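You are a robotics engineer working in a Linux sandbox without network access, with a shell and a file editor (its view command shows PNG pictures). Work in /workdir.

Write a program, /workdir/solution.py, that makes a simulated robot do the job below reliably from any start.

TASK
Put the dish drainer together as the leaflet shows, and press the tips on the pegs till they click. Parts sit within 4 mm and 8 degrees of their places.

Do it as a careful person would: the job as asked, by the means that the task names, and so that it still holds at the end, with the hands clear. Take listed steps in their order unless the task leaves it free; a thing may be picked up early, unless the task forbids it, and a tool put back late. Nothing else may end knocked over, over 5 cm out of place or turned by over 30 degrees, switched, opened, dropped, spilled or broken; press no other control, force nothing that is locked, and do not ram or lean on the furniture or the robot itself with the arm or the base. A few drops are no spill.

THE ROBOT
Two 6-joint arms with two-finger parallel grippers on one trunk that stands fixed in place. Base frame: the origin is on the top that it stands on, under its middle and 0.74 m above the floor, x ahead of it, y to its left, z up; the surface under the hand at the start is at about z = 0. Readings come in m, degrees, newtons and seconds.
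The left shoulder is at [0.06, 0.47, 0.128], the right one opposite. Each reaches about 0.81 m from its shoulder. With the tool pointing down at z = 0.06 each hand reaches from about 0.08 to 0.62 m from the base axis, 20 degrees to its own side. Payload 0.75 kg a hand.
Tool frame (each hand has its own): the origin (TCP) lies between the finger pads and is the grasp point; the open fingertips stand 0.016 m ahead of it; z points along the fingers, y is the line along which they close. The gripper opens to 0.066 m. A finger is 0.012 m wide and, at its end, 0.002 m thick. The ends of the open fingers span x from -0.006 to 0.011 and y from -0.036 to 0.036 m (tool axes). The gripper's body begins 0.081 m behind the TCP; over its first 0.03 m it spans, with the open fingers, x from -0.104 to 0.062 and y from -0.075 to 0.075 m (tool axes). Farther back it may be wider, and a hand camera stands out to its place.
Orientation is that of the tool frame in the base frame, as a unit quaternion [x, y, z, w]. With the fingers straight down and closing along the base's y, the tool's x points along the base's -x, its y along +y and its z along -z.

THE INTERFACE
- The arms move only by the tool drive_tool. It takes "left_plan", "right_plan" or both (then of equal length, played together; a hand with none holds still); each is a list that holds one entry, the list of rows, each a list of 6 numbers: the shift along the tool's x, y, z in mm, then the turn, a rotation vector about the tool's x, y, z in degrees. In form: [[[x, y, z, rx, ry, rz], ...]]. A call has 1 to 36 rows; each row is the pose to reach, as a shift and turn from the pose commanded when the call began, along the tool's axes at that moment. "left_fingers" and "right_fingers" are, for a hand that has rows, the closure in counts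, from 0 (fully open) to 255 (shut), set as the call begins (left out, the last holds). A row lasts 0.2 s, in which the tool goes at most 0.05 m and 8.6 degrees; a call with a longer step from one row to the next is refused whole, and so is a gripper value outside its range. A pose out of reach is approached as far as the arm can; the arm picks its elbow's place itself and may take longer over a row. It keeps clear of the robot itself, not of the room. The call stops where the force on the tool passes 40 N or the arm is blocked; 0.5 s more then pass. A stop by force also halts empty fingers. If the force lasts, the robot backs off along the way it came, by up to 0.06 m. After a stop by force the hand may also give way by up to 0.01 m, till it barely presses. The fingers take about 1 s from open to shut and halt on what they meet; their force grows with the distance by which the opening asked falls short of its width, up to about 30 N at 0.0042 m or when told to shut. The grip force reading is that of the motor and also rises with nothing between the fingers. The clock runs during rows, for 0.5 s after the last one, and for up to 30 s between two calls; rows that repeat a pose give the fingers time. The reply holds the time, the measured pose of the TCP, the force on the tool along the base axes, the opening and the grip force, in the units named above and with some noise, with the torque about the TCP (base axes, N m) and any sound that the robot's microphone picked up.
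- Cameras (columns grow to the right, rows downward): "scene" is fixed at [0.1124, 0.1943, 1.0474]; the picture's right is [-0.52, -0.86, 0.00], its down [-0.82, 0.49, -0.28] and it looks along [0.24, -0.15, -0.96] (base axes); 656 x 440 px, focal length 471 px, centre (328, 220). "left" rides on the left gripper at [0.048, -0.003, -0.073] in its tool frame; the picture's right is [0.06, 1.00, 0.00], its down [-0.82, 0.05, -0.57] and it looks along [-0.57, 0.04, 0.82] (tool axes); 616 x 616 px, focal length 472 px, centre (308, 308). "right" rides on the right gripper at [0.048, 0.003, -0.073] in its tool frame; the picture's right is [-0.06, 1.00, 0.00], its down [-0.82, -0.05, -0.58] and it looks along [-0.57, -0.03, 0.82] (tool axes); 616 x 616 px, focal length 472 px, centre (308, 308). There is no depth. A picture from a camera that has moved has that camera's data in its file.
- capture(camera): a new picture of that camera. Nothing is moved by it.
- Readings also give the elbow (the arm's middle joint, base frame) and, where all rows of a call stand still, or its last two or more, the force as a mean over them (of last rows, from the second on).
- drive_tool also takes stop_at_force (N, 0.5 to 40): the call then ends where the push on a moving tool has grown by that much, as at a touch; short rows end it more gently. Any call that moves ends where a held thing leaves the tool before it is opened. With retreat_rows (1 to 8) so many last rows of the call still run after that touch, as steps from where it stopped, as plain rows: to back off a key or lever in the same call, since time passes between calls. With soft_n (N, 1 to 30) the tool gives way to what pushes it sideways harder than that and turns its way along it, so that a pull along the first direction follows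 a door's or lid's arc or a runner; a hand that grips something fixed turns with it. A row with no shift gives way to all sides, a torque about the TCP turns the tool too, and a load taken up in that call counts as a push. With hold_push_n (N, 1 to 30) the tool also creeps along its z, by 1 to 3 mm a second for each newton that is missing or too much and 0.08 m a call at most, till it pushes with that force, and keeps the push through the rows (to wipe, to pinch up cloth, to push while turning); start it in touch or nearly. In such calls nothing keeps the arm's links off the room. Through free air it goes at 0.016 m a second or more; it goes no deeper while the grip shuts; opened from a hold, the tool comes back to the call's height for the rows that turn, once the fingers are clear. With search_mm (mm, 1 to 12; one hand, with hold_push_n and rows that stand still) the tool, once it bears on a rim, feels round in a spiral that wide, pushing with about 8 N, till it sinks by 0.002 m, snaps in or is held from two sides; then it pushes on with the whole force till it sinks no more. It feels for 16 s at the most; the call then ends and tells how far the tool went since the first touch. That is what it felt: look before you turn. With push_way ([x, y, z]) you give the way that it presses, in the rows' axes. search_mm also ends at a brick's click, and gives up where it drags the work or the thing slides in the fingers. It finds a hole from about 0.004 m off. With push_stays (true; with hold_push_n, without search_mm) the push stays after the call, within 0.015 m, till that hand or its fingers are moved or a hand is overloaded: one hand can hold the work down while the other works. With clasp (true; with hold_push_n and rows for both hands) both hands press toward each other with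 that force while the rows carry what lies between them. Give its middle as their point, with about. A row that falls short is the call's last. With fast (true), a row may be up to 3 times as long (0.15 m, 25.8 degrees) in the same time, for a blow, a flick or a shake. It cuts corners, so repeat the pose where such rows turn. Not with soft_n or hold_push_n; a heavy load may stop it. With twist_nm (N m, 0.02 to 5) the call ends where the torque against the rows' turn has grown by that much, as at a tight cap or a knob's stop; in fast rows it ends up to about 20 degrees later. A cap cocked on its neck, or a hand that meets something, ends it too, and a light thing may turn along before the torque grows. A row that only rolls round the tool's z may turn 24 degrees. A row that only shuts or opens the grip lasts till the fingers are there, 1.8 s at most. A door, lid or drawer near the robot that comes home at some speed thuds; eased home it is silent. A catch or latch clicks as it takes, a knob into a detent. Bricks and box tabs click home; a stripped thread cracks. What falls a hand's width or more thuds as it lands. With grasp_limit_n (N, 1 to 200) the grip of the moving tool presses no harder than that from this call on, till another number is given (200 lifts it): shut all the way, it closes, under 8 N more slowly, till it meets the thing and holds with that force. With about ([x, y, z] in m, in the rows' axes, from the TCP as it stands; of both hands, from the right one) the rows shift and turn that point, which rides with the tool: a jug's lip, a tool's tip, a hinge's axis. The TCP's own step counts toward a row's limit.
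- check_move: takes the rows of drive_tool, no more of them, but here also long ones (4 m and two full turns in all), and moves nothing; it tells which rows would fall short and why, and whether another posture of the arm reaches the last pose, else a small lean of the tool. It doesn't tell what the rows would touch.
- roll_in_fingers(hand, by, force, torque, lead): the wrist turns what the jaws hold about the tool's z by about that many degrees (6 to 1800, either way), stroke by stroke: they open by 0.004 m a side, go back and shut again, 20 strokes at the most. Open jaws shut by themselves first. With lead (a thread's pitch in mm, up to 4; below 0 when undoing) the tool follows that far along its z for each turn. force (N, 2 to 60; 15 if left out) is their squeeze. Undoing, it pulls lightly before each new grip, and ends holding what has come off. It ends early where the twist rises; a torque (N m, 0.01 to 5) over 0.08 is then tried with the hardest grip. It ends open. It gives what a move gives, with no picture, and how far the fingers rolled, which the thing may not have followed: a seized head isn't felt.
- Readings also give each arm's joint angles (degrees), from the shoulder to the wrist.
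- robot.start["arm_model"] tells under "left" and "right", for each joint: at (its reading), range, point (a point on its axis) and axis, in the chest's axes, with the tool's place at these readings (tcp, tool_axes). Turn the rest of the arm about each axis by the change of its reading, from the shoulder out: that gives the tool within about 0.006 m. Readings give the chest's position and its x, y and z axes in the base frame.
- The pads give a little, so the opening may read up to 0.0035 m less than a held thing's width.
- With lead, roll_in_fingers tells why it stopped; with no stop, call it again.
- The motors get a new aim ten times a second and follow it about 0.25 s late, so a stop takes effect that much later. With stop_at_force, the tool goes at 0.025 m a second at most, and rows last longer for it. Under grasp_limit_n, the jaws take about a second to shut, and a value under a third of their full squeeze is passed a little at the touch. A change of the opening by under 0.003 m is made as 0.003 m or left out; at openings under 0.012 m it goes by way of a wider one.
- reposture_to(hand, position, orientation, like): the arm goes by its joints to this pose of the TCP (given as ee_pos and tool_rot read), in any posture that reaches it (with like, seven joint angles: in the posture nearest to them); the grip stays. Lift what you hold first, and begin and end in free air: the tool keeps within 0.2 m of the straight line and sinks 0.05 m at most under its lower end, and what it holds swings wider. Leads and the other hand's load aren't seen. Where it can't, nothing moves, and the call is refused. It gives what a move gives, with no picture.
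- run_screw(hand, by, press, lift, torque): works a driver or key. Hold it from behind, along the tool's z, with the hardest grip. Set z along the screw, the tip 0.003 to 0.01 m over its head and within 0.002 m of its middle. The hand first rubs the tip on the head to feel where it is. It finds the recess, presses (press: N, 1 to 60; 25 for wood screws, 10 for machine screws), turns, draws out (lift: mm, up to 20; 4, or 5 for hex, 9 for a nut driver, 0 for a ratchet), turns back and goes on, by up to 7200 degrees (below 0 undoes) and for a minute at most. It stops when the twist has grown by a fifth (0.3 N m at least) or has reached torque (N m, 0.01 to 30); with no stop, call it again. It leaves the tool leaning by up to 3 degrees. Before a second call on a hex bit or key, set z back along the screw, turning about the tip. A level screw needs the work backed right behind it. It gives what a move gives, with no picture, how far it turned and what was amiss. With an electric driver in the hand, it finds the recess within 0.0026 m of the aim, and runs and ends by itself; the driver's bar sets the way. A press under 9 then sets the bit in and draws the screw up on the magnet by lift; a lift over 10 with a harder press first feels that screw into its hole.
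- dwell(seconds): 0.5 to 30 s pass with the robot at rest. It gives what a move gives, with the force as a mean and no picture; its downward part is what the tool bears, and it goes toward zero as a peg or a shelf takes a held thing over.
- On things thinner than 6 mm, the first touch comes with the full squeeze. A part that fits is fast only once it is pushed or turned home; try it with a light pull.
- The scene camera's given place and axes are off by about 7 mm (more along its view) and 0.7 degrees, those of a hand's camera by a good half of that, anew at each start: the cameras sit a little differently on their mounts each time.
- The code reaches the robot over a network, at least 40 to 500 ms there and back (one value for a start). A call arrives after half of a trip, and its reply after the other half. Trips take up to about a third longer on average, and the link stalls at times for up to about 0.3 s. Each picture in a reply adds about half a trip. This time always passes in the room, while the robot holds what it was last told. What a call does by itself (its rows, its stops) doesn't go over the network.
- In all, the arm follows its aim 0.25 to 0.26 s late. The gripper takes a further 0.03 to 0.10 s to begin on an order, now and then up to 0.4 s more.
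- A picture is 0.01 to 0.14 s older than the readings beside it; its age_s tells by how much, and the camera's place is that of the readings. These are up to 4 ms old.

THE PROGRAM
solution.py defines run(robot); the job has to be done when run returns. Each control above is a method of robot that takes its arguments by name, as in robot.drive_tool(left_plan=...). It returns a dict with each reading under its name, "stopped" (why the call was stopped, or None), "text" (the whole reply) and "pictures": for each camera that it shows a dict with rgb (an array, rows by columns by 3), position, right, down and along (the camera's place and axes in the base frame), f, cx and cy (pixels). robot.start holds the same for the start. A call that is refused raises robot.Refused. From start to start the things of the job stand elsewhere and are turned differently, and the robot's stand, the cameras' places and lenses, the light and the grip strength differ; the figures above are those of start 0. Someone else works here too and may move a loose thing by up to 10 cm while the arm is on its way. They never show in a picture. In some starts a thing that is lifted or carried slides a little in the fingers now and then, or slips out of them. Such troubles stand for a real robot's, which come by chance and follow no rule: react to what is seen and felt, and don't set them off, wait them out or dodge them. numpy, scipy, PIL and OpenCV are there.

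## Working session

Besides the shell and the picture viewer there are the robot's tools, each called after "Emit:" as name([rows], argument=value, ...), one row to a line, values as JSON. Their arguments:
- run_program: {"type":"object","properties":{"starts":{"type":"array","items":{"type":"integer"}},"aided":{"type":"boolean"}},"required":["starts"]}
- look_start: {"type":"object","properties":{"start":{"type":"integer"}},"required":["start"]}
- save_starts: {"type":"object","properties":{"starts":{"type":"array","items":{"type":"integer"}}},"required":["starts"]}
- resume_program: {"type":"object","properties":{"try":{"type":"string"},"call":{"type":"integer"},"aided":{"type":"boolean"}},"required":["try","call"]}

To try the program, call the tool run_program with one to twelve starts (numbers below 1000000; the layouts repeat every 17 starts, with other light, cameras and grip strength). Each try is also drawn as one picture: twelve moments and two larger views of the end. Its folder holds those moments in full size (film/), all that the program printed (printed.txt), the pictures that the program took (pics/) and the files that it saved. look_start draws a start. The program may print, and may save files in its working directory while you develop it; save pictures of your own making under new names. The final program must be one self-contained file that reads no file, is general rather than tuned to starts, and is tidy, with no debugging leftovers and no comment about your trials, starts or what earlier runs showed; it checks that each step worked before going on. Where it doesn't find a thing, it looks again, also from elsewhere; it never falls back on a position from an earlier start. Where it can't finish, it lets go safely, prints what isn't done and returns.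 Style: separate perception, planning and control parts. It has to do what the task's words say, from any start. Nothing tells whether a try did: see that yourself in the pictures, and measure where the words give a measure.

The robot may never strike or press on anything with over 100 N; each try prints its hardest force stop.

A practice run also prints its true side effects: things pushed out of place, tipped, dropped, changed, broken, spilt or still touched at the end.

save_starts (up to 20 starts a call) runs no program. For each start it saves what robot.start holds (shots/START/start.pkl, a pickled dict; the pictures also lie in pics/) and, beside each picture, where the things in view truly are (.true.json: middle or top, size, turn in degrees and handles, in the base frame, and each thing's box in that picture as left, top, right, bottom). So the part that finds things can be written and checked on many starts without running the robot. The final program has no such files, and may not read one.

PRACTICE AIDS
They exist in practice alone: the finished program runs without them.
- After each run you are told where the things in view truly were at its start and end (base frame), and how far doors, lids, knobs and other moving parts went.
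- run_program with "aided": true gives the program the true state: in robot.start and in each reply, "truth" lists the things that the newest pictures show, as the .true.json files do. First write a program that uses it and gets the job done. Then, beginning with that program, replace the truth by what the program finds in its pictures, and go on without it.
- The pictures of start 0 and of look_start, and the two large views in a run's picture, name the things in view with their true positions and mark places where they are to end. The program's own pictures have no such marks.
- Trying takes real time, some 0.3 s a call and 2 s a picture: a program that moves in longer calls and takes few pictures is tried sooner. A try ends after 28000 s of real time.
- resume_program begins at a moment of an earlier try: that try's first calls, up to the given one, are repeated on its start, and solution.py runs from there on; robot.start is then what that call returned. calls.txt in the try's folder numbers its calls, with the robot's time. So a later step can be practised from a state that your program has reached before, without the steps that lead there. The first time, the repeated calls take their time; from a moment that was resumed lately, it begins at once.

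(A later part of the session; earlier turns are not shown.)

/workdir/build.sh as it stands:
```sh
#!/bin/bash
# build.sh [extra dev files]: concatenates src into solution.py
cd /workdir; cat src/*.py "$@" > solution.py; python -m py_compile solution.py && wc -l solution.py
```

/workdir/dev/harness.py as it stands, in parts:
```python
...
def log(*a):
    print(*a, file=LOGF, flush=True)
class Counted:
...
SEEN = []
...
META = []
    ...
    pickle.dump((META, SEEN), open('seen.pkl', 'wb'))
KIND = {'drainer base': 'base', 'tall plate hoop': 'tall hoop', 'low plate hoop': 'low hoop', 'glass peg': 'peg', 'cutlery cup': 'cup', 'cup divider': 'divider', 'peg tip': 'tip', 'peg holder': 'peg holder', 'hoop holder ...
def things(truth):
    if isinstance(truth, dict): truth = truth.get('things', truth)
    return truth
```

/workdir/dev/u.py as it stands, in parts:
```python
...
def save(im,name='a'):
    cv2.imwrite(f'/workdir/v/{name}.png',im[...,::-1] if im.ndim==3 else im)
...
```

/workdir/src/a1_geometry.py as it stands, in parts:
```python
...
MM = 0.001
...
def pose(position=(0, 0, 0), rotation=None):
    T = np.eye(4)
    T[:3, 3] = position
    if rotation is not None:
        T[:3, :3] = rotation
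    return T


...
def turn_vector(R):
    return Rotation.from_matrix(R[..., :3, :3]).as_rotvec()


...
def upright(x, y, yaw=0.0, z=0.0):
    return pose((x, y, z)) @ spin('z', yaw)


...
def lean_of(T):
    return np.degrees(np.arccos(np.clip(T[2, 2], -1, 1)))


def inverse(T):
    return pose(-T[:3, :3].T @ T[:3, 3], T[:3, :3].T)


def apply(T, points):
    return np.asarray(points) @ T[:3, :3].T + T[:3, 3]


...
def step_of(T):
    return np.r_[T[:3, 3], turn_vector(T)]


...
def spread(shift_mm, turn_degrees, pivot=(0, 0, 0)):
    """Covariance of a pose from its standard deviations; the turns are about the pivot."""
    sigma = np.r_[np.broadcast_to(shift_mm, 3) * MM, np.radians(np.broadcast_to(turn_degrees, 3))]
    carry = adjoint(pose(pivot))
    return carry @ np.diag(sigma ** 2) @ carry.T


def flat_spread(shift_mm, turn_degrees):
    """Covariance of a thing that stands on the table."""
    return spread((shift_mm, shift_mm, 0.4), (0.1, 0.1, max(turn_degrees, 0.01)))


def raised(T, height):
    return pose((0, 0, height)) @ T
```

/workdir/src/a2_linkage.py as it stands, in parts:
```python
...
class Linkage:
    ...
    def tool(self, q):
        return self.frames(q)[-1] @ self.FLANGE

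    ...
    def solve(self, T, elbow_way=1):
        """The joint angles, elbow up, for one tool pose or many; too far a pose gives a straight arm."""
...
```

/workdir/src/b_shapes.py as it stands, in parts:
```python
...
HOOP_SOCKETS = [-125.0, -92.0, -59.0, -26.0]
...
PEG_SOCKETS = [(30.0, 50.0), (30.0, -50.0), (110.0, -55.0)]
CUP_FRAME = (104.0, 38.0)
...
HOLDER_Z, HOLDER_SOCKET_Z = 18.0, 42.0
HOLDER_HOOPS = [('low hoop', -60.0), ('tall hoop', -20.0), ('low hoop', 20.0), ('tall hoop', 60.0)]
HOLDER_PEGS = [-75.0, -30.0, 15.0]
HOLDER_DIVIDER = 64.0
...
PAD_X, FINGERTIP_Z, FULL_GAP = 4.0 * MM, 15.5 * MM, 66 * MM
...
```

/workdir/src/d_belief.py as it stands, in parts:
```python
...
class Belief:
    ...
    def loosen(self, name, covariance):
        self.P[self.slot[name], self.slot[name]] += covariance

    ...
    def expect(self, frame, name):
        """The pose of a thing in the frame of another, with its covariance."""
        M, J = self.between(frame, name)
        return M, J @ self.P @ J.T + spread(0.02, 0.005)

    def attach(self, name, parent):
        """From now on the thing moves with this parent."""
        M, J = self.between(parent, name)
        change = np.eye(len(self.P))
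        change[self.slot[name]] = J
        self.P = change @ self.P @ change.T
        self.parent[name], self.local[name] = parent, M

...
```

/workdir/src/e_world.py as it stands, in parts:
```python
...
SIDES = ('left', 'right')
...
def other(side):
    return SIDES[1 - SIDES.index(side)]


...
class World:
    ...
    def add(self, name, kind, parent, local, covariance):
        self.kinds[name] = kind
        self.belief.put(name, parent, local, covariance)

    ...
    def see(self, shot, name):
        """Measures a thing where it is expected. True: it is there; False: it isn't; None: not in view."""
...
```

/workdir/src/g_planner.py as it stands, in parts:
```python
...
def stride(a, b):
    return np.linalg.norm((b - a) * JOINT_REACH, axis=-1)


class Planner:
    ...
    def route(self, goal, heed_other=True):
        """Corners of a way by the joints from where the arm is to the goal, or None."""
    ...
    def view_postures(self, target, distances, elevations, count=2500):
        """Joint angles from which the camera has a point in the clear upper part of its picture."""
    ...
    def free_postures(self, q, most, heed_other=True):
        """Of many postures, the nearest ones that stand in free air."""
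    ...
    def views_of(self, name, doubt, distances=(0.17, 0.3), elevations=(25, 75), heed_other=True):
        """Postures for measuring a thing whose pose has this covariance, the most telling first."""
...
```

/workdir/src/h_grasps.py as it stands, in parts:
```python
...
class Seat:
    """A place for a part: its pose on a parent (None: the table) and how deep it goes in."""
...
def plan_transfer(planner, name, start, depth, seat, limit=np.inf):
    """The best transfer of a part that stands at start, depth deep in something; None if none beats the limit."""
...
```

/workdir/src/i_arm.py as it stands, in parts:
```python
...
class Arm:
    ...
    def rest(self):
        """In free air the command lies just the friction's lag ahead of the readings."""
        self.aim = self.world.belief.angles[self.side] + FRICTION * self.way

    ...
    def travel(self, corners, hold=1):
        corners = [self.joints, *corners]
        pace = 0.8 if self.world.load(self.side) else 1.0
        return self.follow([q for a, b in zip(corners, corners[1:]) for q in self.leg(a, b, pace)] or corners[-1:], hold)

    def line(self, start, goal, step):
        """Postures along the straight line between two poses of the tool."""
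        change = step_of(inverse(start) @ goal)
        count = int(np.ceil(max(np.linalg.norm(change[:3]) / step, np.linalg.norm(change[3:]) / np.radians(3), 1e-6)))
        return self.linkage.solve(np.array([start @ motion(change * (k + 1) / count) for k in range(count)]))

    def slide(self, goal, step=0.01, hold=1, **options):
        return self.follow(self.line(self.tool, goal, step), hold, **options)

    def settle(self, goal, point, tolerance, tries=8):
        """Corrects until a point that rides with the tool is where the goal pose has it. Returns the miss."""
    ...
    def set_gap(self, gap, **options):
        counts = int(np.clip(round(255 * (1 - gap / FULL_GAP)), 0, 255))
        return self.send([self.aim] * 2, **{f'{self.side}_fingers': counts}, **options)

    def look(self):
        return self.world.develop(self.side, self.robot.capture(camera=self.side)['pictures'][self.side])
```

```bash
cd /workdir; cat > src/j_job.py <<'E'


# ======================================================================================
# Control 2: the two arms together: looking, taking and seating.
# ======================================================================================

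PARKED = np.radians([0, -100, 85, 0, 90, 0])


class Failed(Exception):
    """A step didn't work out; the message says what was seen or felt."""


class Hands:
    def __init__(self, robot, world):
        self.robot, self.world, self.belief = robot, world, world.belief
        self.arms = {side: Arm(robot, world, side) for side in SIDES}

    def go(self, side, postures, may_shift_other=True):
        """Moves to the first of the postures that has a free way; the other arm makes room if it must."""
        arm = self.arms[side]
        for goal in postures[:4]:
            corners = arm.planner.route(goal)
            if corners is None and may_shift_other and arm.planner.route(goal, heed_other=False) is not None:
                self.park(other(side))
                corners = arm.planner.route(goal)
            if corners is not None and arm.travel(corners):
                return True
        return False

    def park(self, side):
        outward = np.radians([25, 0, 0, 0, 0, 0]) * (1 if side == 'left' else -1)
        return self.go(side, [PARKED, PARKED + outward], may_shift_other=False)

    def calibrate(self, side, views=6):
        """Looks at the base from unlike postures, which shows the joints' offsets and the camera's mount."""
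        arm, done = self.arms[side], []
        for _ in range(views):
            q = arm.planner.view_postures(self.world.pose('base')[:3, 3], (0.25, 0.36), (40, 85))
            q = np.array(arm.planner.free_postures(q, 200))
            novelty = np.min([np.linalg.norm((q - p) * [1, 1, 1, 1, 1, 0.6], axis=1) for p in done] + [np.full(len(q), 1.3)], 0)
            self.go(side, q[np.argsort(stride(arm.joints, q) - 2 * novelty)])
            done.append(arm.joints)
            self.world.see(arm.look(), 'base')

    def look_for(self, side, name):
        """One picture; measures what the thing sits in, then the thing."""
        shot, chain = self.arms[side].look(), [name]
        while self.belief.parent[chain[0]] in self.world.kinds:
            chain.insert(0, self.belief.parent[chain[0]])
        return [self.world.see(shot, thing) for thing in chain][-1]

    def take(self, plan, depth):
        arm, name, grasp, world = self.arms[plan.side], plan.name, plan.grasp, self.world

        def goal():
            return world.pose(name) @ plan.taken @ grasp.tool
        if not self.go(plan.side, [arm.linkage.solve(goal() @ pose((0, 0, -BACK_OFF)))]):
            raise Failed('no free way to it')
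        arm.set_gap(grasp.wide)
        if not self.look_for(plan.side, name):
            raise Failed('it is not where it was')
        arm.slide(goal() @ pose((0, 0, -0.025)), 0.012)
        arm.settle(goal() @ pose((0, 0, -0.025)), np.zeros(3), 0.002)
        arm.slide(goal(), 0.008)
        show('at', arm, goal())
        arm.settle(goal(), np.zeros(3), 0.0015)
        show('settled', arm, goal())
        arm.set_gap(0)
        show('closed', arm, goal())
        self.belief.attach(name, plan.side)
        self.belief.loosen(name, spread(1, 2, apply(plan.taken, grasp.point)))
        arm.slide(raised(arm.tool, depth + HOVER), 0.008)
        show('lifted', arm, raised(goal(), 0))
        self.look_for(plan.side, name)

    def put(self, plan, seat):
        arm, name, world = self.arms[plan.side], plan.name, self.world
        watcher = self.arms[other(plan.side)]
        self.belief.local[name] = self.belief.local[name]
        turn_in_itself = plan.placed @ inverse(plan.taken)

        def goal(height):
            return raised(world.pose(seat.parent) @ seat.local, height) @ turn_in_itself @ inverse(self.belief.local[name])

        def foot():
            return self.belief.local[name][:3, 3]

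        def measure(side):
            shot = self.arms[side].look()
            for thing in dict.fromkeys(['base', seat.parent, name]):
                world.see(shot, thing)
            log('  rel sd', np.sqrt(np.diag(self.belief.expect(seat.parent, name)[1]))[:3] * 1000)
        if not self.go(plan.side, [arm.linkage.solve(goal(seat.depth + HOVER))]):
            raise Failed('no free way to its place')
        arm.settle(goal(seat.depth + 0.012), foot(), 0.003)
        measure(plan.side)
        for _ in range(2):
            views = watcher.planner.views_of(name, self.belief.expect(seat.parent, name)[1], elevations=(20, 55))
            if self.go(watcher.side, views, may_shift_other=False):
                measure(watcher.side)
        arm.slide(goal(seat.depth + 0.004), 0.004)
        for k in range(4):
            show('fine', arm, goal(seat.depth + 0.004), foot()); arm.settle(goal(seat.depth + 0.004), foot(), 0.0004, 1)
        arm.settle(goal(seat.depth + 0.004), foot(), 0.0008)
        show('fine', arm, goal(seat.depth + 0.004), foot())
        hs = [seat.depth + 0.004, seat.depth - 0.005, 0, -0.004]
        if world.kinds[name] == 'tip':
            hs = [seat.depth + 0.004, seat.depth - 0.005] + list(np.arange(0, -0.05, -0.005))
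        for a, b in zip(hs, hs[1:]):
            ok = arm.follow(arm.line(goal(a), goal(b), 0.004), 1, free=False)
            show('down %.0f' % (b * 1000), arm, goal(0), foot())
            if world.kinds[name] == 'tip':
                log('      d', np.degrees(arm.aim - self.belief.angles[arm.side]), arm.reply[arm.side + '_ft_torque'])
                watcher.look()
            if not ok or 'click' in arm.reply['text']:
                break
        watcher.look()
        if ok:
            arm.follow(arm.line(goal(b), goal(0.0), 0.004), 1, free=False)
        arm.set_gap(plan.grasp.ajar)
        show('open', arm, goal(0), foot())
        world.add(name, world.kinds[name], seat.parent, seat.local @ turn_in_itself, spread((1, 1, 3), (2, 2, 1 if world.kinds[name] not in ('peg', 'tip') else .01)))
        arm.rest()
        arm.slide(raised(arm.tool, 0.045))
        self.look_for(watcher.side, name)
        log('final', name, step_of(inverse(seat.local @ turn_in_itself) @ self.belief.local[name]) * [1000, 1000, 1000, 57, 57, 57])
        arm.set_gap(FULL_GAP)
E
cat >> dev/harness.py <<'E'
def seed(world, robot):
    n = 0
    for t in things(robot.start['truth']):
        k = KIND.get(t['name']); T = upright(*t['centre'][:2], t['yaw'])
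        if k in ('base', 'hoop holder', 'peg holder', 'cup', 'leaflet'): world.add(k, k, None, T, flat_spread(3, 1.5))
        if k == 'tip': world.add('tip %d' % n, k, None, T, flat_spread(3, 0)); n += 1
    for i, (k, x) in enumerate(HOLDER_HOOPS): world.add('hoop %d' % i, k, 'hoop holder', pose((x * MM, 0, HOLDER_Z * MM)), spread(.4, (.3, 1.2, .3)))
    for i, x in enumerate(HOLDER_PEGS): world.add('peg %d' % i, 'peg', 'peg holder', pose((x * MM, 0, HOLDER_Z * MM)), spread(.4, (1, 1, .01)))
    world.add('divider', 'divider', 'peg holder', pose((HOLDER_DIVIDER * MM, 0, HOLDER_Z * MM)), spread((1.5,.5,.5), (1.5, .5, .5)))
def show(tag, arm, goal, point=(0, 0, 0)):
    log(' ', tag, 't', arm.reply['t'], 'miss', (apply(arm.tool, point) - apply(goal, point)) * 1000, np.degrees(turn_vector(arm.tool[:3, :3] @ goal[:3, :3].T)), 'F', arm.reply[arm.side + '_force'], 'gap', arm.reply[arm.side + '_finger_gap'], arm.reply[arm.side + '_grip_force'])
MOVES = []
_follow = Arm.follow
def follow(self, path, hold=0, free=True, **o):
    q0, w0 = self.joints, self.way.copy()
    ok = _follow(self, path, hold, free, **o)
    MOVES.append((self.side, free, len(path), q0, np.array(path[-1]), self.joints, w0, self.way.copy()))
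    return ok
Arm.follow = follow
def flush():
    pickle.dump((META, SEEN), open('seen.pkl', 'wb')); pickle.dump(MOVES, open('moves.pkl', 'wb'))
E
cat > dev/e3.py <<'E'
def run(robot):
    robot = Counted(robot); w = World(robot); seed(w, robot); H = Hands(robot, w); done = set()
    def do(kind, seat):
        def plan(names):
            best = None
            for name in names:
                for a in H.arms.values():
                    best = plan_transfer(a.planner, name, w.pose(name), .024 if w.belief.parent[name] else 0, seat, best.cost if best else np.inf) or best
            return best
        p = plan([n for n, k in w.kinds.items() if k == kind and n not in done]); done.add(p.name)
        log('=====', p.name, p.side, 'lean %.0f cost %.1f' % (180 - lean_of(p.grasp.tool), p.cost), 'call', robot.n)
        try:
            H.go(p.side, H.arms[p.side].planner.views_of(p.name, spread(5, 3), heed_other=False))
            w.belief.loosen(w.belief.parent[p.name] or p.name, flat_spread(4, 0 if kind == 'tip' else 2))
            H.look_for(p.side, p.name)
            H.take(p, .024 if w.belief.parent[p.name] else 0); H.put(p, seat)
        except Failed as e: log('FAILED', e); print('FAILED', p.name, e); H.arms[p.side].set_gap(.066)
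        return p.name
    try:
        H.park('left'); H.calibrate('right'); H.park('right'); H.calibrate('left')
        for x, k in zip(HOOP_SOCKETS, ['tall hoop'] * 2 + ['low hoop'] * 2): do(k, Seat('base', pose((x * MM, 0, .014)), 20))
        do('cup', Seat('base', pose((*np.array(CUP_FRAME) * MM, .014)), 14)); do('divider', Seat('cup', pose((0, 0, .003)), 86))
        socks = sorted(PEG_SOCKETS, key=lambda c: -np.linalg.norm(apply(w.pose('base'), np.r_[c, 0] * MM) - w.linkages['right'].shoulder))
        pegs = [do('peg', Seat('base', pose((*np.array(c) * MM, .014)), 20)) for c in socks]
        for p in pegs: do('tip', Seat(p, pose((0, 0, .108)), 10))
    finally:
        flush()
E
./build.sh dev/harness.py dev/e3.py
```

```text
1478 solution.py
```

Emit:
run_program(starts=[0], aided=true)

```text
start 0: the program ran to its end; ended at 789 s after 569 calls; force stops 0; side effects: none; picture: runs/009_start0/film.png
truly, at the start (base frame, m): drainer base middle [0.345, 0.037, 0.017], turned -157.0 degrees; tall plate hoop middle [0.42, 0.382, 0.072], turned -116.0 degrees; tall plate hoop middle [0.384, 0.31, 0.072], turned -116.0 degrees; low plate hoop middle [0.438, 0.418, 0.054], turned -116.0 degrees; low plate hoop middle [0.402, 0.346, 0.054], turned -116.0 degrees; glass peg middle [0.407, -0.178, 0.077], turned -85.0 degrees; glass peg middle [0.41, -0.223, 0.077], turned -85.0 degrees; glass peg middle [0.414, -0.268, 0.077], turned -85.0 degrees; cutlery cup middle [0.247, -0.42, 0.045], turned 122.0 degrees; cup divider middle [0.418, -0.317, 0.074], turned -85.0 degrees; peg tip middle [0.147, -0.214, 0.011], turned -70.0 degrees; peg tip middle [0.323, -0.193, 0.011], turned 118.0 degrees; peg tip middle [0.53, -0.335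, 0.011], turned 127.0 degrees; peg holder middle [0.413, -0.253, 0.021], turned -85.0 degrees; drainer leaflet middle [0.671, 0.061, 0.133], turned -91.0 degrees; hoop holder middle [0.411, 0.364, 0.021], turned -116.0 degrees
truly, at the end (base frame, m): drainer base middle [0.345, 0.037, 0.017], turned -157.0 degrees; tall plate hoop middle [0.429, 0.073, 0.068], turned -156.0 degrees; tall plate hoop middle [0.459, 0.086, 0.068], turned -157.0 degrees; low plate hoop middle [0.369, 0.047, 0.05], turned -157.0 degrees; low plate hoop middle [0.4, 0.06, 0.05], turned -157.0 degrees; glass peg middle [0.337, -0.021, 0.073], turned -87.0 degrees; glass peg middle [0.071, 0.049, 0.007], turned 158.0 degrees; glass peg middle [0.295, 0.069, 0.073], turned -55.0 degrees; cutlery cup middle [0.257, -0.042, 0.065], turned -156.0 degrees; cup divider middle [0.146, -0.073, 0.002], turned 120.0 degrees; peg tip middle [0.337, -0.02, 0.134], turned -90.0 degrees; peg tip middle [0.195, 0.032, 0.024], turned -22.0 degrees; peg tip middle [0.292, 0.068, 0.134], turned 172.0 degrees; peg holder middle [0.406, -0.257, 0.021], turned -85.0 degrees; hoop holder middle [0.407, 0.365, 0.021], turned -116.0 degrees; drainer leaflet middle [0.671, 0.061, 0.133], turned -91.0 degrees
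```

```bash
cd /workdir; grep -v ' base score\|holder score\|fine t' runs/009_start0/log.txt | cut -c1-150 | awk '/=====/{n++} n==1||n==3||n==5||n==6'
```

```text
===== hoop 3 left lean 12 cost 0.1 call 32
     pic 13 left tall hoop score 0.57 seen 931 strain 3.1 [ 0.22 -0.12  0.75] [-0.   -0.09 -0.18]
     pic 14 left tall hoop score 0.58 seen 536 strain 2.0 [ 0.1  -0.02 -0.07] [0.03 0.11 0.11]
  at t 84.8 miss [-1.35 -0.28  0.44] [-0.45 -0.04  0.14] F [1.8, 0.4, 2.7] gap 0.0237 0.0
  settled t 84.8 miss [-1.35 -0.28  0.44] [-0.45 -0.04  0.14] F [1.8, 0.4, 2.7] gap 0.0237 0.0
  closed t 86.0 miss [-1.16 -0.31 -0.35] [-0.36 -0.06  0.25] F [0.6, 0.8, 5.1] gap 0.0047 30.2
  lifted t 88.0 miss [-1.16 -0.31 -0.35] [-0.36 -0.06  0.25] F [-0.6, -0.7, -5.3] gap 0.0047 29.9
     pic 15 left tall hoop score 0.64 seen 346 strain 2.2 [ 0.6  -0.19 -0.39] [0.33 0.4  0.38]
     pic 16 left tall hoop score 0.73 seen 346 strain 1.3 [ 0.72  0.3  -0.13] [ 0.31 -0.33  0.04]
  rel sd [0.54 1.12 0.36]
     pic 17 right tall hoop score 0.56 seen 936 strain 6.5 [-0.31  0.99 -0.02] [0.16 0.15 0.06]
  rel sd [0.37 0.25 0.13]
     pic 18 right tall hoop score 0.53 seen 687 strain 2.4 [ 0.12 -0.02  0.05] [-0.02  0.11 -0.02]
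  rel sd [0.17 0.2  0.13]
  down 15 t 116.4 miss [ 1.03  1.13 15.07] [ 0.26 -0.31 -0.35] F [11.2, -8.9, 1.7] gap 0.0047 29.7
  down 0 t 118.0 miss [ 0.6  -0.12 -0.54] [ 0.03 -0.3  -0.58] F [2.7, -2.1, 6.9] gap 0.0047 29.9
  down -4 t 119.0 miss [ 1.86  0.45 -0.33] [-0.04 -0.38 -0.42] F [5.8, -4.5, 11.6] gap 0.0047 29.7
  open t 122.0 miss [-0.63  2.12 -0.59] [ 0.29  0.09 -0.54] F [-3.3, 1.0, -0.6] gap 0.0137 0.1
     pic 20 right tall hoop score 0.55 seen 587 strain 0.3 [ 0.14 -0.18 -0.18] [ 0.89  0.23 -0.09]
final hoop 3 [ 0.14 -0.18 -0.18  0.89  0.23 -0.09]
===== hoop 2 left lean 12 cost 0.1 call 112
     pic 29 left low hoop score 0.44 seen 637 strain 0.6 [ 0.14 -0.04  0.23] [-0.04 -0.23 -0.12]
     pic 30 left low hoop score 0.57 seen 638 strain 4.8 [-0.14 -0.03  0.31] [ 0.01  0.47 -0.02]
  at t 197.1 miss [ 0.6  -0.67  0.55] [-0.17 -0.13 -0.18] F [1.1, -0.4, 3.3] gap 0.0237 0.0
  settled t 197.1 miss [ 0.6  -0.67  0.55] [-0.17 -0.13 -0.18] F [1.1, -0.4, 3.3] gap 0.0237 0.0
  closed t 198.5 miss [ 0.1  -0.16 -0.27] [-0.14 -0.02 -0.17] F [1.8, -1.8, 5.7] gap 0.0046 30.6
  lifted t 200.4 miss [ 0.1  -0.16 -0.27] [-0.14 -0.02 -0.17] F [-0.6, -0.5, -4.6] gap 0.0046 30.5
     pic 31 left low hoop score 0.64 seen 397 strain 0.7 [-0.    0.42 -0.24] [0.7  0.53 0.05]
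     pic 32 left low hoop score 0.59 seen 406 strain 1.8 [-0.23  0.21 -0.4 ] [-0.11  0.01  0.07]
  rel sd [0.43 0.3  0.31]
     pic 33 right low hoop score 0.52 seen 459 strain 3.9 [ 0.81 -0.48  0.38] [-0.24 -0.55 -0.01]
  rel sd [0.18 0.21 0.24]
     pic 34 right low hoop score 0.50 seen 514 strain 0.3 [-0.03 -0.05 -0.07] [-0.1  -0.01  0.02]
  rel sd [0.14 0.19 0.2 ]
  down 15 t 229.3 miss [ 1.32 -0.25 17.38] [-0.06 -0.29 -0.25] F [2.3, -4.1, 5.1] gap 0.0046 29.8
  down 0 t 230.9 miss [2.03 0.27 3.48] [-0.2  -0.29 -0.49] F [-1.1, 0.5, 2.5] gap 0.0046 29.8
  down -4 t 232.1 miss [ 1.78  0.34 -0.23] [-0.23 -0.29 -0.34] F [1.4, -3.7, 5.2] gap 0.0046 30.4
  open t 234.5 miss [0.16 1.8  4.02] [ 0.09  0.17 -0.26] F [-1.2, 0.6, -4.1] gap 0.0146 0.1
     pic 36 right low hoop score 0.48 seen 428 strain 1.6 [-0.36  0.06  0.63] [-0.68 -2.19  0.2 ]
final hoop 2 [-0.37  0.07  0.64 -0.67 -2.17  0.2 ]
===== cup right lean 0 cost 0.0 call 197
     pic 45 right cup score 0.66 seen 2573 strain 8.6 [-0.16 -0.63  1.72] [-0.22  0.32 -1.06]
     pic 46 right cup score 0.76 seen 2819 strain 0.8 [ 0.23 -0.26  0.16] [-0.01 -0.05  0.06]
  at t 313.4 miss [-1.33  0.58 -0.37] [0.22 0.29 0.1 ] F [1.1, 1.8, 2.8] gap 0.066 0.0
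  settled t 313.4 miss [-1.33  0.58 -0.37] [0.22 0.29 0.1 ] F [1.1, 1.8, 2.8] gap 0.066 0.0
  closed t 314.7 miss [-1.93  0.59 -1.26] [0.3  0.42 0.21] F [3.0, -0.3, 4.3] gap 0.0511 30.2
  lifted t 316.1 miss [-1.92  0.61 -1.27] [0.31 0.42 0.21] F [-1.0, 0.3, -5.7] gap 0.0511 29.8
     pic 47 right cup score 0.68 seen 3356 strain 2.0 [ 1.58 -0.12  0.09] [-0.01 -0.04  0.07]
     pic 48 right cup score 0.73 seen 3372 strain 0.5 [0.28 0.03 0.04] [-0.   -0.03  0.01]
  rel sd [0.11 0.14 0.19]
     pic 49 left cup score 0.50 seen 1029 strain 20.6 [-0.31  0.41  0.21] [-0.1  -0.09  0.24]
  rel sd [0.08 0.11 0.09]
     pic 50 left cup score 0.57 seen 1009 strain 9.4 [-0.12  0.3  -0.06] [-0.04 -0.05  0.13]
  rel sd [0.08 0.1  0.08]
  down 9 t 346.9 miss [-1.09  1.15 11.81] [0.3  0.1  0.45] F [0.4, 0.0, 4.7] gap 0.0511 30.0
  down 0 t 348.2 miss [-1.21  1.34 11.5 ] [ 0.58 -0.1   0.44] F [-0.7, -1.9, 16.5] gap 0.0511 30.3
  down -4 t 349.2 miss [-1.03  1.39 11.29] [ 0.76 -0.23  0.43] F [-1.9, -2.9, 20.4] gap 0.0511 29.9
  open t 352.0 miss [-0.7   1.1  11.29] [ 0.7  -0.32  0.53] F [0.5, 0.0, -0.5] gap 0.0601 0.1
     pic 52 left cup score 0.59 seen 1039 strain 1.8 [1.27 0.33 0.63] [-0.19  0.4   0.12]
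final cup [ 1.24  0.32  0.65 -0.19  0.4   0.12]
===== divider right lean 0 cost 0.1 call 234
     pic 53 right divider score 0.69 seen 434 strain 0.4 [ 0.02  0.23 -0.1 ] [ 0.09 -0.    0.21]
     pic 54 right divider score 0.82 seen 403 strain 1.6 [-0.12 -0.05  0.34] [ 0.07 -0.1  -0.07]
  at t 366.8 miss [-0.19 -0.62 -0.06] [ 0.12  0.09 -0.17] F [1.1, 0.8, 4.4] gap 0.0217 0.1
  settled t 366.8 miss [-0.19 -0.62 -0.06] [ 0.12  0.09 -0.17] F [1.1, 0.8, 4.4] gap 0.0217 0.1
  closed t 368.1 miss [-0.2  -0.63 -1.27] [-0.04 -0.07 -0.1 ] F [2.8, 0.3, 4.9] gap 0.0029 29.7
  lifted t 370.1 miss [-0.2  -0.64 -1.27] [-0.04 -0.07 -0.1 ] F [-1.1, -0.1, -6.1] gap 0.0029 30.1
     pic 55 right divider score 0.80 seen 285 strain 2.6 [ 0.2  -0.03  0.01] [ 0.1  -1.06 -0.37]
     pic 56 right cup score 0.71 seen 1686 strain 5.4 [-0.06 -0.17  0.23] [ 0.19 -0.32  0.48]
     pic 56 right divider score 0.51 seen 290 strain 0.7 [ 0.3   0.07 -0.23] [ 0.06 -0.2  -0.03]
  rel sd [0.55 0.21 0.56]
     pic 57 left cup score 0.51 seen 794 strain 0.7 [ 0.   -0.07  0.07] [-0.03  0.06 -0.  ]
     pic 57 left divider score 0.38 seen 843 strain 74.9 [ 4.53 -0.28  0.45] [-0.01 -1.92  0.13]
  rel sd [0.55 0.21 0.56]
     pic 58 left cup score 0.63 seen 1439 strain 1.3 [-0.03  0.06 -0.03] [-0.05 -0.01 -0.02]
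     pic 58 left divider score 0.24 seen 951 strain 48.3 [ 3.12 -0.37 -0.68] [ 0.01 -0.64  0.61]
  rel sd [0.54 0.21 0.56]
  down 81 t 414.0 miss [ 0.33  0.69 85.4 ] [ 0.12 -0.61  0.16] F [6.0, 12.2, 6.5] gap 0.0029 30.0
  down 0 t 418.9 miss [ 7.8   7.69 22.3 ] [ 2.34 -1.82 -0.25] F [4.2, 4.3, 22.2] gap 0.0029 29.9
  down -4 t 420.1 miss [10.07  9.46 22.07] [ 2.97 -2.05 -0.37] F [5.1, 5.7, 26.0] gap 0.0029 30.1
  open t 423.0 miss [ 4.72  3.44 19.41] [ 1.35 -1.54 -0.14] F [0.7, 1.1, 0.8] gap 0.012 0.0
     pic 60 left cup score 0.02 seen 1232 strain 0.0 [ 0.01 -0.02  0.01] [-0.01 -0.01  0.  ]
     pic 60 left divider score 0.08 seen 376 strain 1.7 [-0.3   0.21  0.55] [-1.47 -2.05  0.01]
final divider [0. 0. 0. 0. 0. 0.]
```

View /workdir/runs/009_start0/film.png

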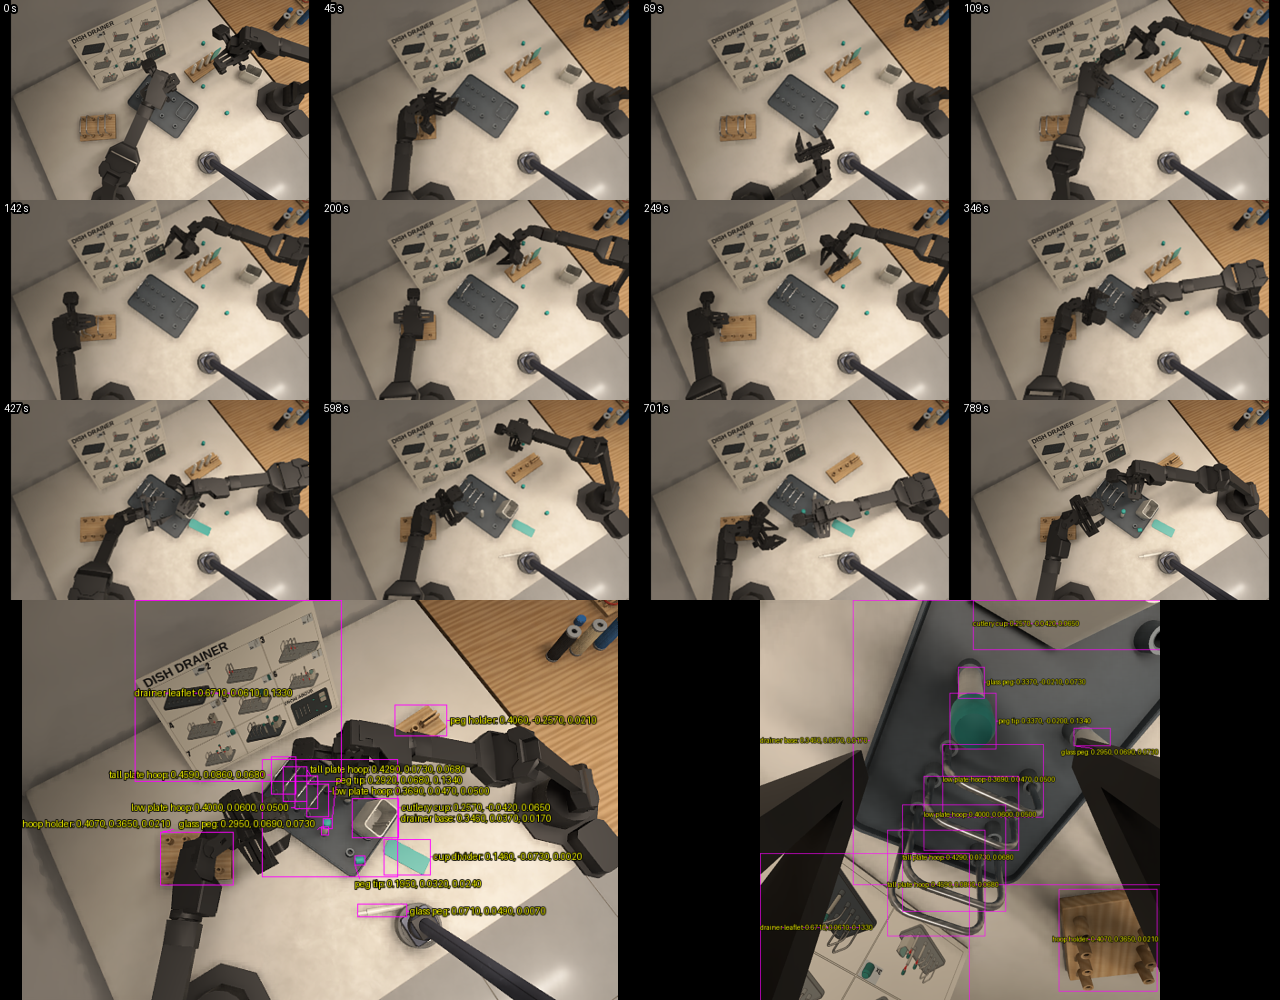

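```bash
cd /workdir; grep -v ' base score\|holder score\|rel sd\|settled\|lifted\|  at t' runs/009_start0/log.txt | cut -c1-140 | awk '/=====/{n++} n==7||n==9||n==10||n==12' | awk '/fine/{f++; if(f%5)next} {print}'; cd dev; python see.py 009 52 57 58 -c divider -w 420 -n; cp ../v/a.png ../v/b.png
```

```text
===== peg 2 right lean 20 cost 0.3 call 279
     pic 61 right peg score 0.44 seen 528 strain 2.3 [-0.49 -0.25 -0.22] [-0.43  0.22 -0.  ]
     pic 62 right peg score 0.30 seen 751 strain 4.8 [-0.01 -0.14  0.71] [-0.   -0.21 -0.01]
  closed t 442.4 miss [0.05 1.45 0.51] [-0.15 -0.17 -0.09] F [1.8, -0.8, 5.3] gap 0.0131 30.0
     pic 63 right peg score 0.42 seen 815 strain 2.2 [ 0.13 -0.66  0.28] [-0.5  -0.99  0.36]
     pic 64 right peg score 0.47 seen 852 strain 1.5 [-0.1   0.31  0.18] [ 0.15 -0.02 -0.01]
     pic 65 left peg score 0.48 seen 452 strain 0.7 [-0.   -0.    0.15] [0.1  0.02 0.2 ]
     pic 66 left peg score 0.45 seen 531 strain 1.6 [-0.06 -0.02  0.16] [ 0.09 -0.   -0.34]
  fine t 477.1 miss [-0.22 -2.32 -0.68] [-0.03  0.08 -0.24] F [6.3, 14.2, 0.8] gap 0.0131 30.2
  down 15 t 478.5 miss [ 0.31  1.98 18.55] [ 0.25 -0.06  0.16] F [1.0, 0.2, 5.6] gap 0.0131 29.8
  down 0 t 480.1 miss [0.65 1.44 2.06] [ 0.15 -0.15  0.24] F [0.7, 3.0, 3.4] gap 0.0131 30.0
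  down -4 t 481.0 miss [ 1.44  2.71 -0.13] [ 0.31 -0.19  0.23] F [1.8, 4.2, 7.6] gap 0.0131 29.9
  open t 483.5 miss [2.11 2.34 0.06] [ 0.27 -0.34  0.21] F [4.3, 9.3, 2.4] gap 0.0231 0.1
     pic 68 left peg score 0.55 seen 441 strain 1.9 [-1.06  0.3  -0.71] [0.97 1.29 0.  ]
final peg 2 [-1.05  0.29 -0.73  0.96  1.28 -0.  ]
===== peg 0 right lean 0 cost 0.0 call 362
     pic 77 right peg score 0.51 seen 654 strain 4.2 [-0.28  0.29  0.25] [-1.35  1.07  0.  ]
     pic 78 right peg score 0.28 seen 613 strain 15.7 [-0.09 -0.36  1.11] [ 0.85 -0.77  0.02]
  closed t 556.9 miss [-0.72  1.4   0.16] [0.23 0.39 0.13] F [1.2, 1.7, 5.1] gap 0.0131 30.2
     pic 79 right peg score 0.43 seen 699 strain 3.5 [ 1.14 -2.87 -0.53] [-1.3  -1.6   0.02]
     pic 80 right peg score 0.45 seen 697 strain 3.2 [ 0.02 -0.21 -0.03] [0.15 0.15 0.04]
     pic 81 left peg score 0.35 seen 342 strain 0.9 [-0.02  0.18 -0.08] [ 0.05  0.02 -0.11]
     pic 82 left peg score 0.35 seen 390 strain 1.2 [-0.03  0.19  0.02] [0.08 0.03 0.13]
  fine t 581.1 miss [ 1.24 -0.48  1.1 ] [-0.06 -0.29  0.31] F [1.8, 3.3, -2.8] gap 0.013 30.2
  down 15 t 582.4 miss [-0.15  0.85 17.46] [ 0.27  0.19 -0.44] F [0.5, 1.6, 6.3] gap 0.013 29.8
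  down 0 t 584.0 miss [0.83 0.36 1.35] [ 0.3   0.08 -0.51] F [1.3, 2.8, 3.6] gap 0.0131 29.7
  down -4 t 585.1 miss [ 1.24  0.46 -1.44] [ 0.3   0.08 -0.52] F [0.8, 4.1, 7.0] gap 0.0131 30.2
  open t 588.0 miss [-0.22 -1.21 -0.52] [-0.02  0.33 -0.29] F [-4.4, -8.7, -2.8] gap 0.0231 0.1
     pic 84 left peg score 0.57 seen 448 strain 1.6 [-0.3  -0.23 -1.78] [0.7  1.94 0.  ]
final peg 0 [-0.3  -0.23 -1.78  0.7   1.93 -0.  ]
===== tip 2 right lean 20 cost 2.4 call 401
     pic 85 right tip score 0.58 seen 283 strain 0.8 [-1.46  1.05 -0.62] [ 0.   -0.01  0.  ]
     pic 86 right tip score 0.51 seen 380 strain 1.8 [-0.66  0.12 -0.77] [ 0.02  0.01 -0.01]
  closed t 607.8 miss [0.35 0.72 0.36] [0.07 0.47 0.53] F [-9.3, -3.0, -0.3] gap 0.0166 30.1
     pic 87 right tip score 0.51 seen 238 strain 12.3 [ 0.1  -3.78 -1.86] [-1.85 -0.24 -0.  ]
     pic 88 right peg score 0.44 seen 498 strain 2.3 [-0.11  0.2   0.86] [-0.73 -0.66 -0.  ]
     pic 88 right tip score 0.58 seen 285 strain 0.8 [-0.24  0.03  0.21] [-0.18  0.33 -0.14]
     pic 89 left peg score 0.61 seen 341 strain 0.1 [-0.02 -0.02  0.04] [0.01 0.01 0.  ]
     pic 89 left tip score 0.06 seen 146 strain 0.0 [-0.02 -0.02 -0.01] [ 0.   -0.02 -0.01]
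     pic 90 left peg score 0.60 seen 377 strain 0.5 [-0.1   0.03  0.06] [0.07 0.03 0.  ]
     pic 90 left tip score 0.04 seen 161 strain 0.0 [0.01 0.01 0.02] [-0.01 -0.01 -0.01]
  fine t 641.5 miss [ 2.89  0.59 -1.33] [ 0.41 -0.09 -0.43] F [5.2, 11.9, 1.2] gap 0.0187 29.7
  down 5 t 642.9 miss [-1.47  0.65  7.12] [-0.15 -0.23  0.11] F [7.3, 16.4, 5.0] gap 0.0187 29.8
      d [-0.01 -0.75  0.86  0.12 -0.69 -0.46] [-0.09, 0.11, -0.06]
  down 0 t 644.2 miss [-0.73  1.73  5.74] [ 0.31 -0.49  0.05] F [5.2, 11.1, 2.2] gap 0.0187 29.6
      d [-0.01 -0.56  1.11  0.19 -0.6  -0.53] [0.05, 0.08, -0.07]
  down -5 t 645.5 miss [-0.25  2.72  5.56] [ 0.81 -0.86  0.17] F [7.1, 14.3, 6.7] gap 0.0187 29.8
      d [-0.05 -0.23  1.32  0.3  -0.53 -0.44] [0.0, 0.13, -0.07]
  down -10 t 646.8 miss [0.32 5.27 5.62] [ 1.68 -1.12  0.13] F [2.9, 6.6, 10.8] gap 0.0187 30.3
      d [-0.06  1.37  1.64  0.2  -0.2  -0.5 ] [-0.06, 0.01, -0.05]
  down -15 t 648.1 miss [1.31 6.97 5.18] [ 2.45 -1.47  0.24] F [4.0, 10.0, 14.2] gap 0.0187 29.4
      d [-0.03  1.74  1.66  0.16  0.26 -0.35] [-0.01, 0.03, -0.05]
  down -20 t 649.4 miss [2.   8.27 5.11] [ 2.96 -1.81  0.11] F [4.0, 9.8, 16.8] gap 0.0187 29.6
      d [-0.07  2.02  1.98  0.32  0.28 -0.55] [-0.01, 0.08, -0.12]
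  down -25 t 650.6 miss [2.31 8.98 5.05] [ 3.52 -2.01  0.06] F [4.4, 9.3, 19.1] gap 0.0187 29.7
      d [-0.06  2.47  1.98  0.29  0.41 -0.59] [-0.04, 0.04, -0.05]
  down -30 t 652.0 miss [ 3.16 10.86  4.92] [ 4.22 -2.25  0.12] F [2.5, 4.0, 18.6] gap 0.0187 30.2
      d [-0.03  2.73  2.25  0.19  0.61 -0.49] [0.08, -0.01, -0.09]
  down -35 t 653.3 miss [ 2.82 10.95 -0.8 ] [ 3.99 -2.13  0.2 ] F [4.3, 8.7, 21.0] gap 0.0187 29.9
      d [-0.05  2.58  2.46  0.16  0.3  -0.43] [-0.16, 0.07, -0.1]
  down -40 t 654.6 miss [ 3.03 12.1  -1.86] [ 4.37 -2.31  0.25] F [3.9, 9.3, 22.9] gap 0.0187 29.8
      d [-0.07  2.8   2.7   0.15  0.25 -0.41] [-0.22, 0.05, -0.05]
  down -45 t 655.9 miss [ 3.54 13.46 -3.12] [ 4.77 -2.47  0.2 ] F [3.9, 8.1, 24.6] gap 0.0187 29.4
      d [-0.08  2.97  3.    0.16  0.22 -0.47] [-0.2, 0.12, -0.06]
   call 459 drive_tool None ['heard: snap']
  open t 660.9 miss [-3.87  1.69  2.14] [ 0.2  -0.18  0.33] F [2.1, 6.0, 1.9] gap 0.0277 0.0
     pic 103 left peg score 0.15 seen 222 strain 0.2 [ 0.04 -0.11 -0.01] [-0.04 -0.02  0.  ]
     pic 103 left tip score 0.34 seen 180 strain 23.1 [ 4.42  0.84 -0.38] [-0.62  3.62 -0.  ]
final tip 2 [ 4.32  0.82 -0.38 -0.59  3.56  0.  ]
===== tip 0 right lean 0 cost 1.7 call 510
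     pic 123 right tip score 0.45 seen 235 strain 0.7 [-0.42  1.67 -0.57] [-0.01 -0.    0.  ]
     pic 124 right tip score 0.51 seen 403 strain 4.2 [ 0.65 -0.53 -1.35] [ 0.04  0.02 -0.  ]
  closed t 739.0 miss [ 0.88 -0.95 -1.76] [-0.56  0.09  0.04] F [-1.4, 0.1, 2.7] gap 0.0166 29.9
     pic 125 right tip score 0.53 seen 212 strain 6.6 [ 0.08  2.44 -1.6 ] [0.9  0.95 0.04]
     pic 126 right peg score 0.52 seen 285 strain 14.2 [ 1.29 -0.21  0.99] [-0.82 -2.8   0.03]
     pic 126 right tip score 0.66 seen 227 strain 1.2 [-0.27 -0.34 -0.31] [-0.1   0.12  0.04]
     pic 127 left peg score 0.48 seen 417 strain 0.3 [-0.08 -0.01 -0.05] [-0.04  0.04  0.  ]
     pic 127 left tip score 0.13 seen 105 strain 0.0 [ 0.   -0.04  0.06] [0.01 0.02 0.05]
     pic 128 left peg score 0.47 seen 398 strain 0.2 [-0.1   0.02 -0.02] [-0.01  0.05  0.  ]
     pic 128 left tip score 0.15 seen 114 strain 0.1 [ 0.01 -0.04  0.08] [0.01 0.03 0.06]
  fine t 765.9 miss [-2.24  0.15 -1.75] [-0.2   0.34  0.39] F [1.3, 2.4, 0.7] gap 0.0189 30.5
  down 5 t 767.3 miss [ 1.86 -0.49  7.59] [ 0.24 -0.35 -0.5 ] F [10.5, 17.3, 4.7] gap 0.0189 30.1
      d [-0.12 -0.46  0.43 -0.04 -0.12 -0.05] [-0.1, 0.1, 0.08]
  down 0 t 768.6 miss [ 1.75 -0.5   6.56] [ 0.5  -0.61 -0.36] F [9.6, 16.4, 5.2] gap 0.0189 29.9
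      d [-0.17 -0.09  0.54  0.05 -0.25  0.06] [-0.03, 0.09, 0.11]
  down -5 t 770.1 miss [2.3  0.27 5.95] [ 0.96 -0.77 -0.42] F [9.1, 15.8, 6.3] gap 0.0189 30.0
      d [-0.12  0.1   1.06 -0.06 -0.48  0.03] [-0.02, 0.12, 0.05]
  down -10 t 771.4 miss [2.39 0.46 4.92] [ 1.47 -1.03 -0.44] F [8.5, 13.8, 10.1] gap 0.0189 30.1
      d [-0.11  0.69  0.76 -0.1  -0.21  0.02] [-0.08, 0.12, 0.08]
  down -15 t 772.7 miss [3.31 1.3  3.6 ] [ 1.87 -1.35 -0.45] F [6.7, 11.6, 10.6] gap 0.0189 30.0
      d [-0.09  0.91  1.09 -0.04 -0.24  0.03] [-0.1, 0.13, 0.11]
  down -20 t 774.0 miss [3.62 1.65 3.18] [ 2.27 -1.66 -0.46] F [5.8, 10.1, 12.5] gap 0.0189 29.8
      d [-0.11  1.35  1.17  0.01 -0.26  0.  ] [-0.09, 0.16, 0.11]
  down -25 t 775.3 miss [3.91 2.04 2.96] [ 2.78 -1.93 -0.47] F [5.8, 10.3, 15.6] gap 0.0189 29.9
      d [-0.09  1.88  1.15 -0.03 -0.2   0.01] [-0.08, 0.19, 0.1]
   call 556 drive_tool None ['heard: snap']
  down -30 t 776.6 miss [ 5.05  3.69 -2.33] [ 2.93 -1.98 -0.59] F [3.4, 6.1, 20.9] gap 0.0189 29.9
      d [-0.06  2.91  1.68 -0.06 -0.24 -0.09] [-0.16, 0.18, 0.1]
  down -35 t 777.9 miss [ 5.93  5.36 -2.54] [ 3.64 -2.41 -0.6 ] F [5.2, 10.0, 25.1] gap 0.0189 30.4
      d [-0.07  3.35  1.8  -0.07  0.02 -0.12] [-0.17, 0.18, 0.07]
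  down -40 t 779.1 miss [ 7.43  7.18 -4.24] [ 4.25 -2.88 -0.77] F [5.8, 12.3, 27.8] gap 0.0189 30.4
      d [-0.08  3.61  1.96  0.02  0.37 -0.29] [-0.08, 0.17, 0.11]
  down -45 t 780.4 miss [ 7.21  7.62 -6.74] [ 4.35 -2.83 -0.78] F [3.3, 6.6, 27.0] gap 0.0185 30.1
      d [-0.08  3.7   2.27 -0.08  0.03 -0.31] [-0.03, 0.17, -0.01]
  open t 785.4 miss [ 0.85 -1.84  3.18] [ 0.15 -0.14 -0.17] F [-0.9, -0.5, -0.4] gap 0.0283 0.0
     pic 141 left peg score 0.51 seen 257 strain 1.5 [-0.13  0.17  0.02] [-0.02  0.03  0.01]
     pic 141 left tip score 0.37 seen 170 strain 0.4 [0.38 0.24 1.37] [-0.03  0.12 -0.  ]
final tip 0 [ 0.35  0.24  1.38 -0.03  0.12 -0.  ]
```

```bash
cd /workdir/dev; python see.py 009 86 87 88 89 127 128 103 141 -c tip -w 310 -cols 4; cp ../v/a.png ../v/c.png;  python see.py 009 57 58 -c divider -w 500; cp ../v/a.png ../v/b.png; python see.py 009 65 66 -c peg -w 500; python -c "
from u import *
save(np.vstack([cv2.imread('../v/b.png'),cv2.imread('../v/a.png')])[...,::-1],'b')"
```

```text
(no output)
```

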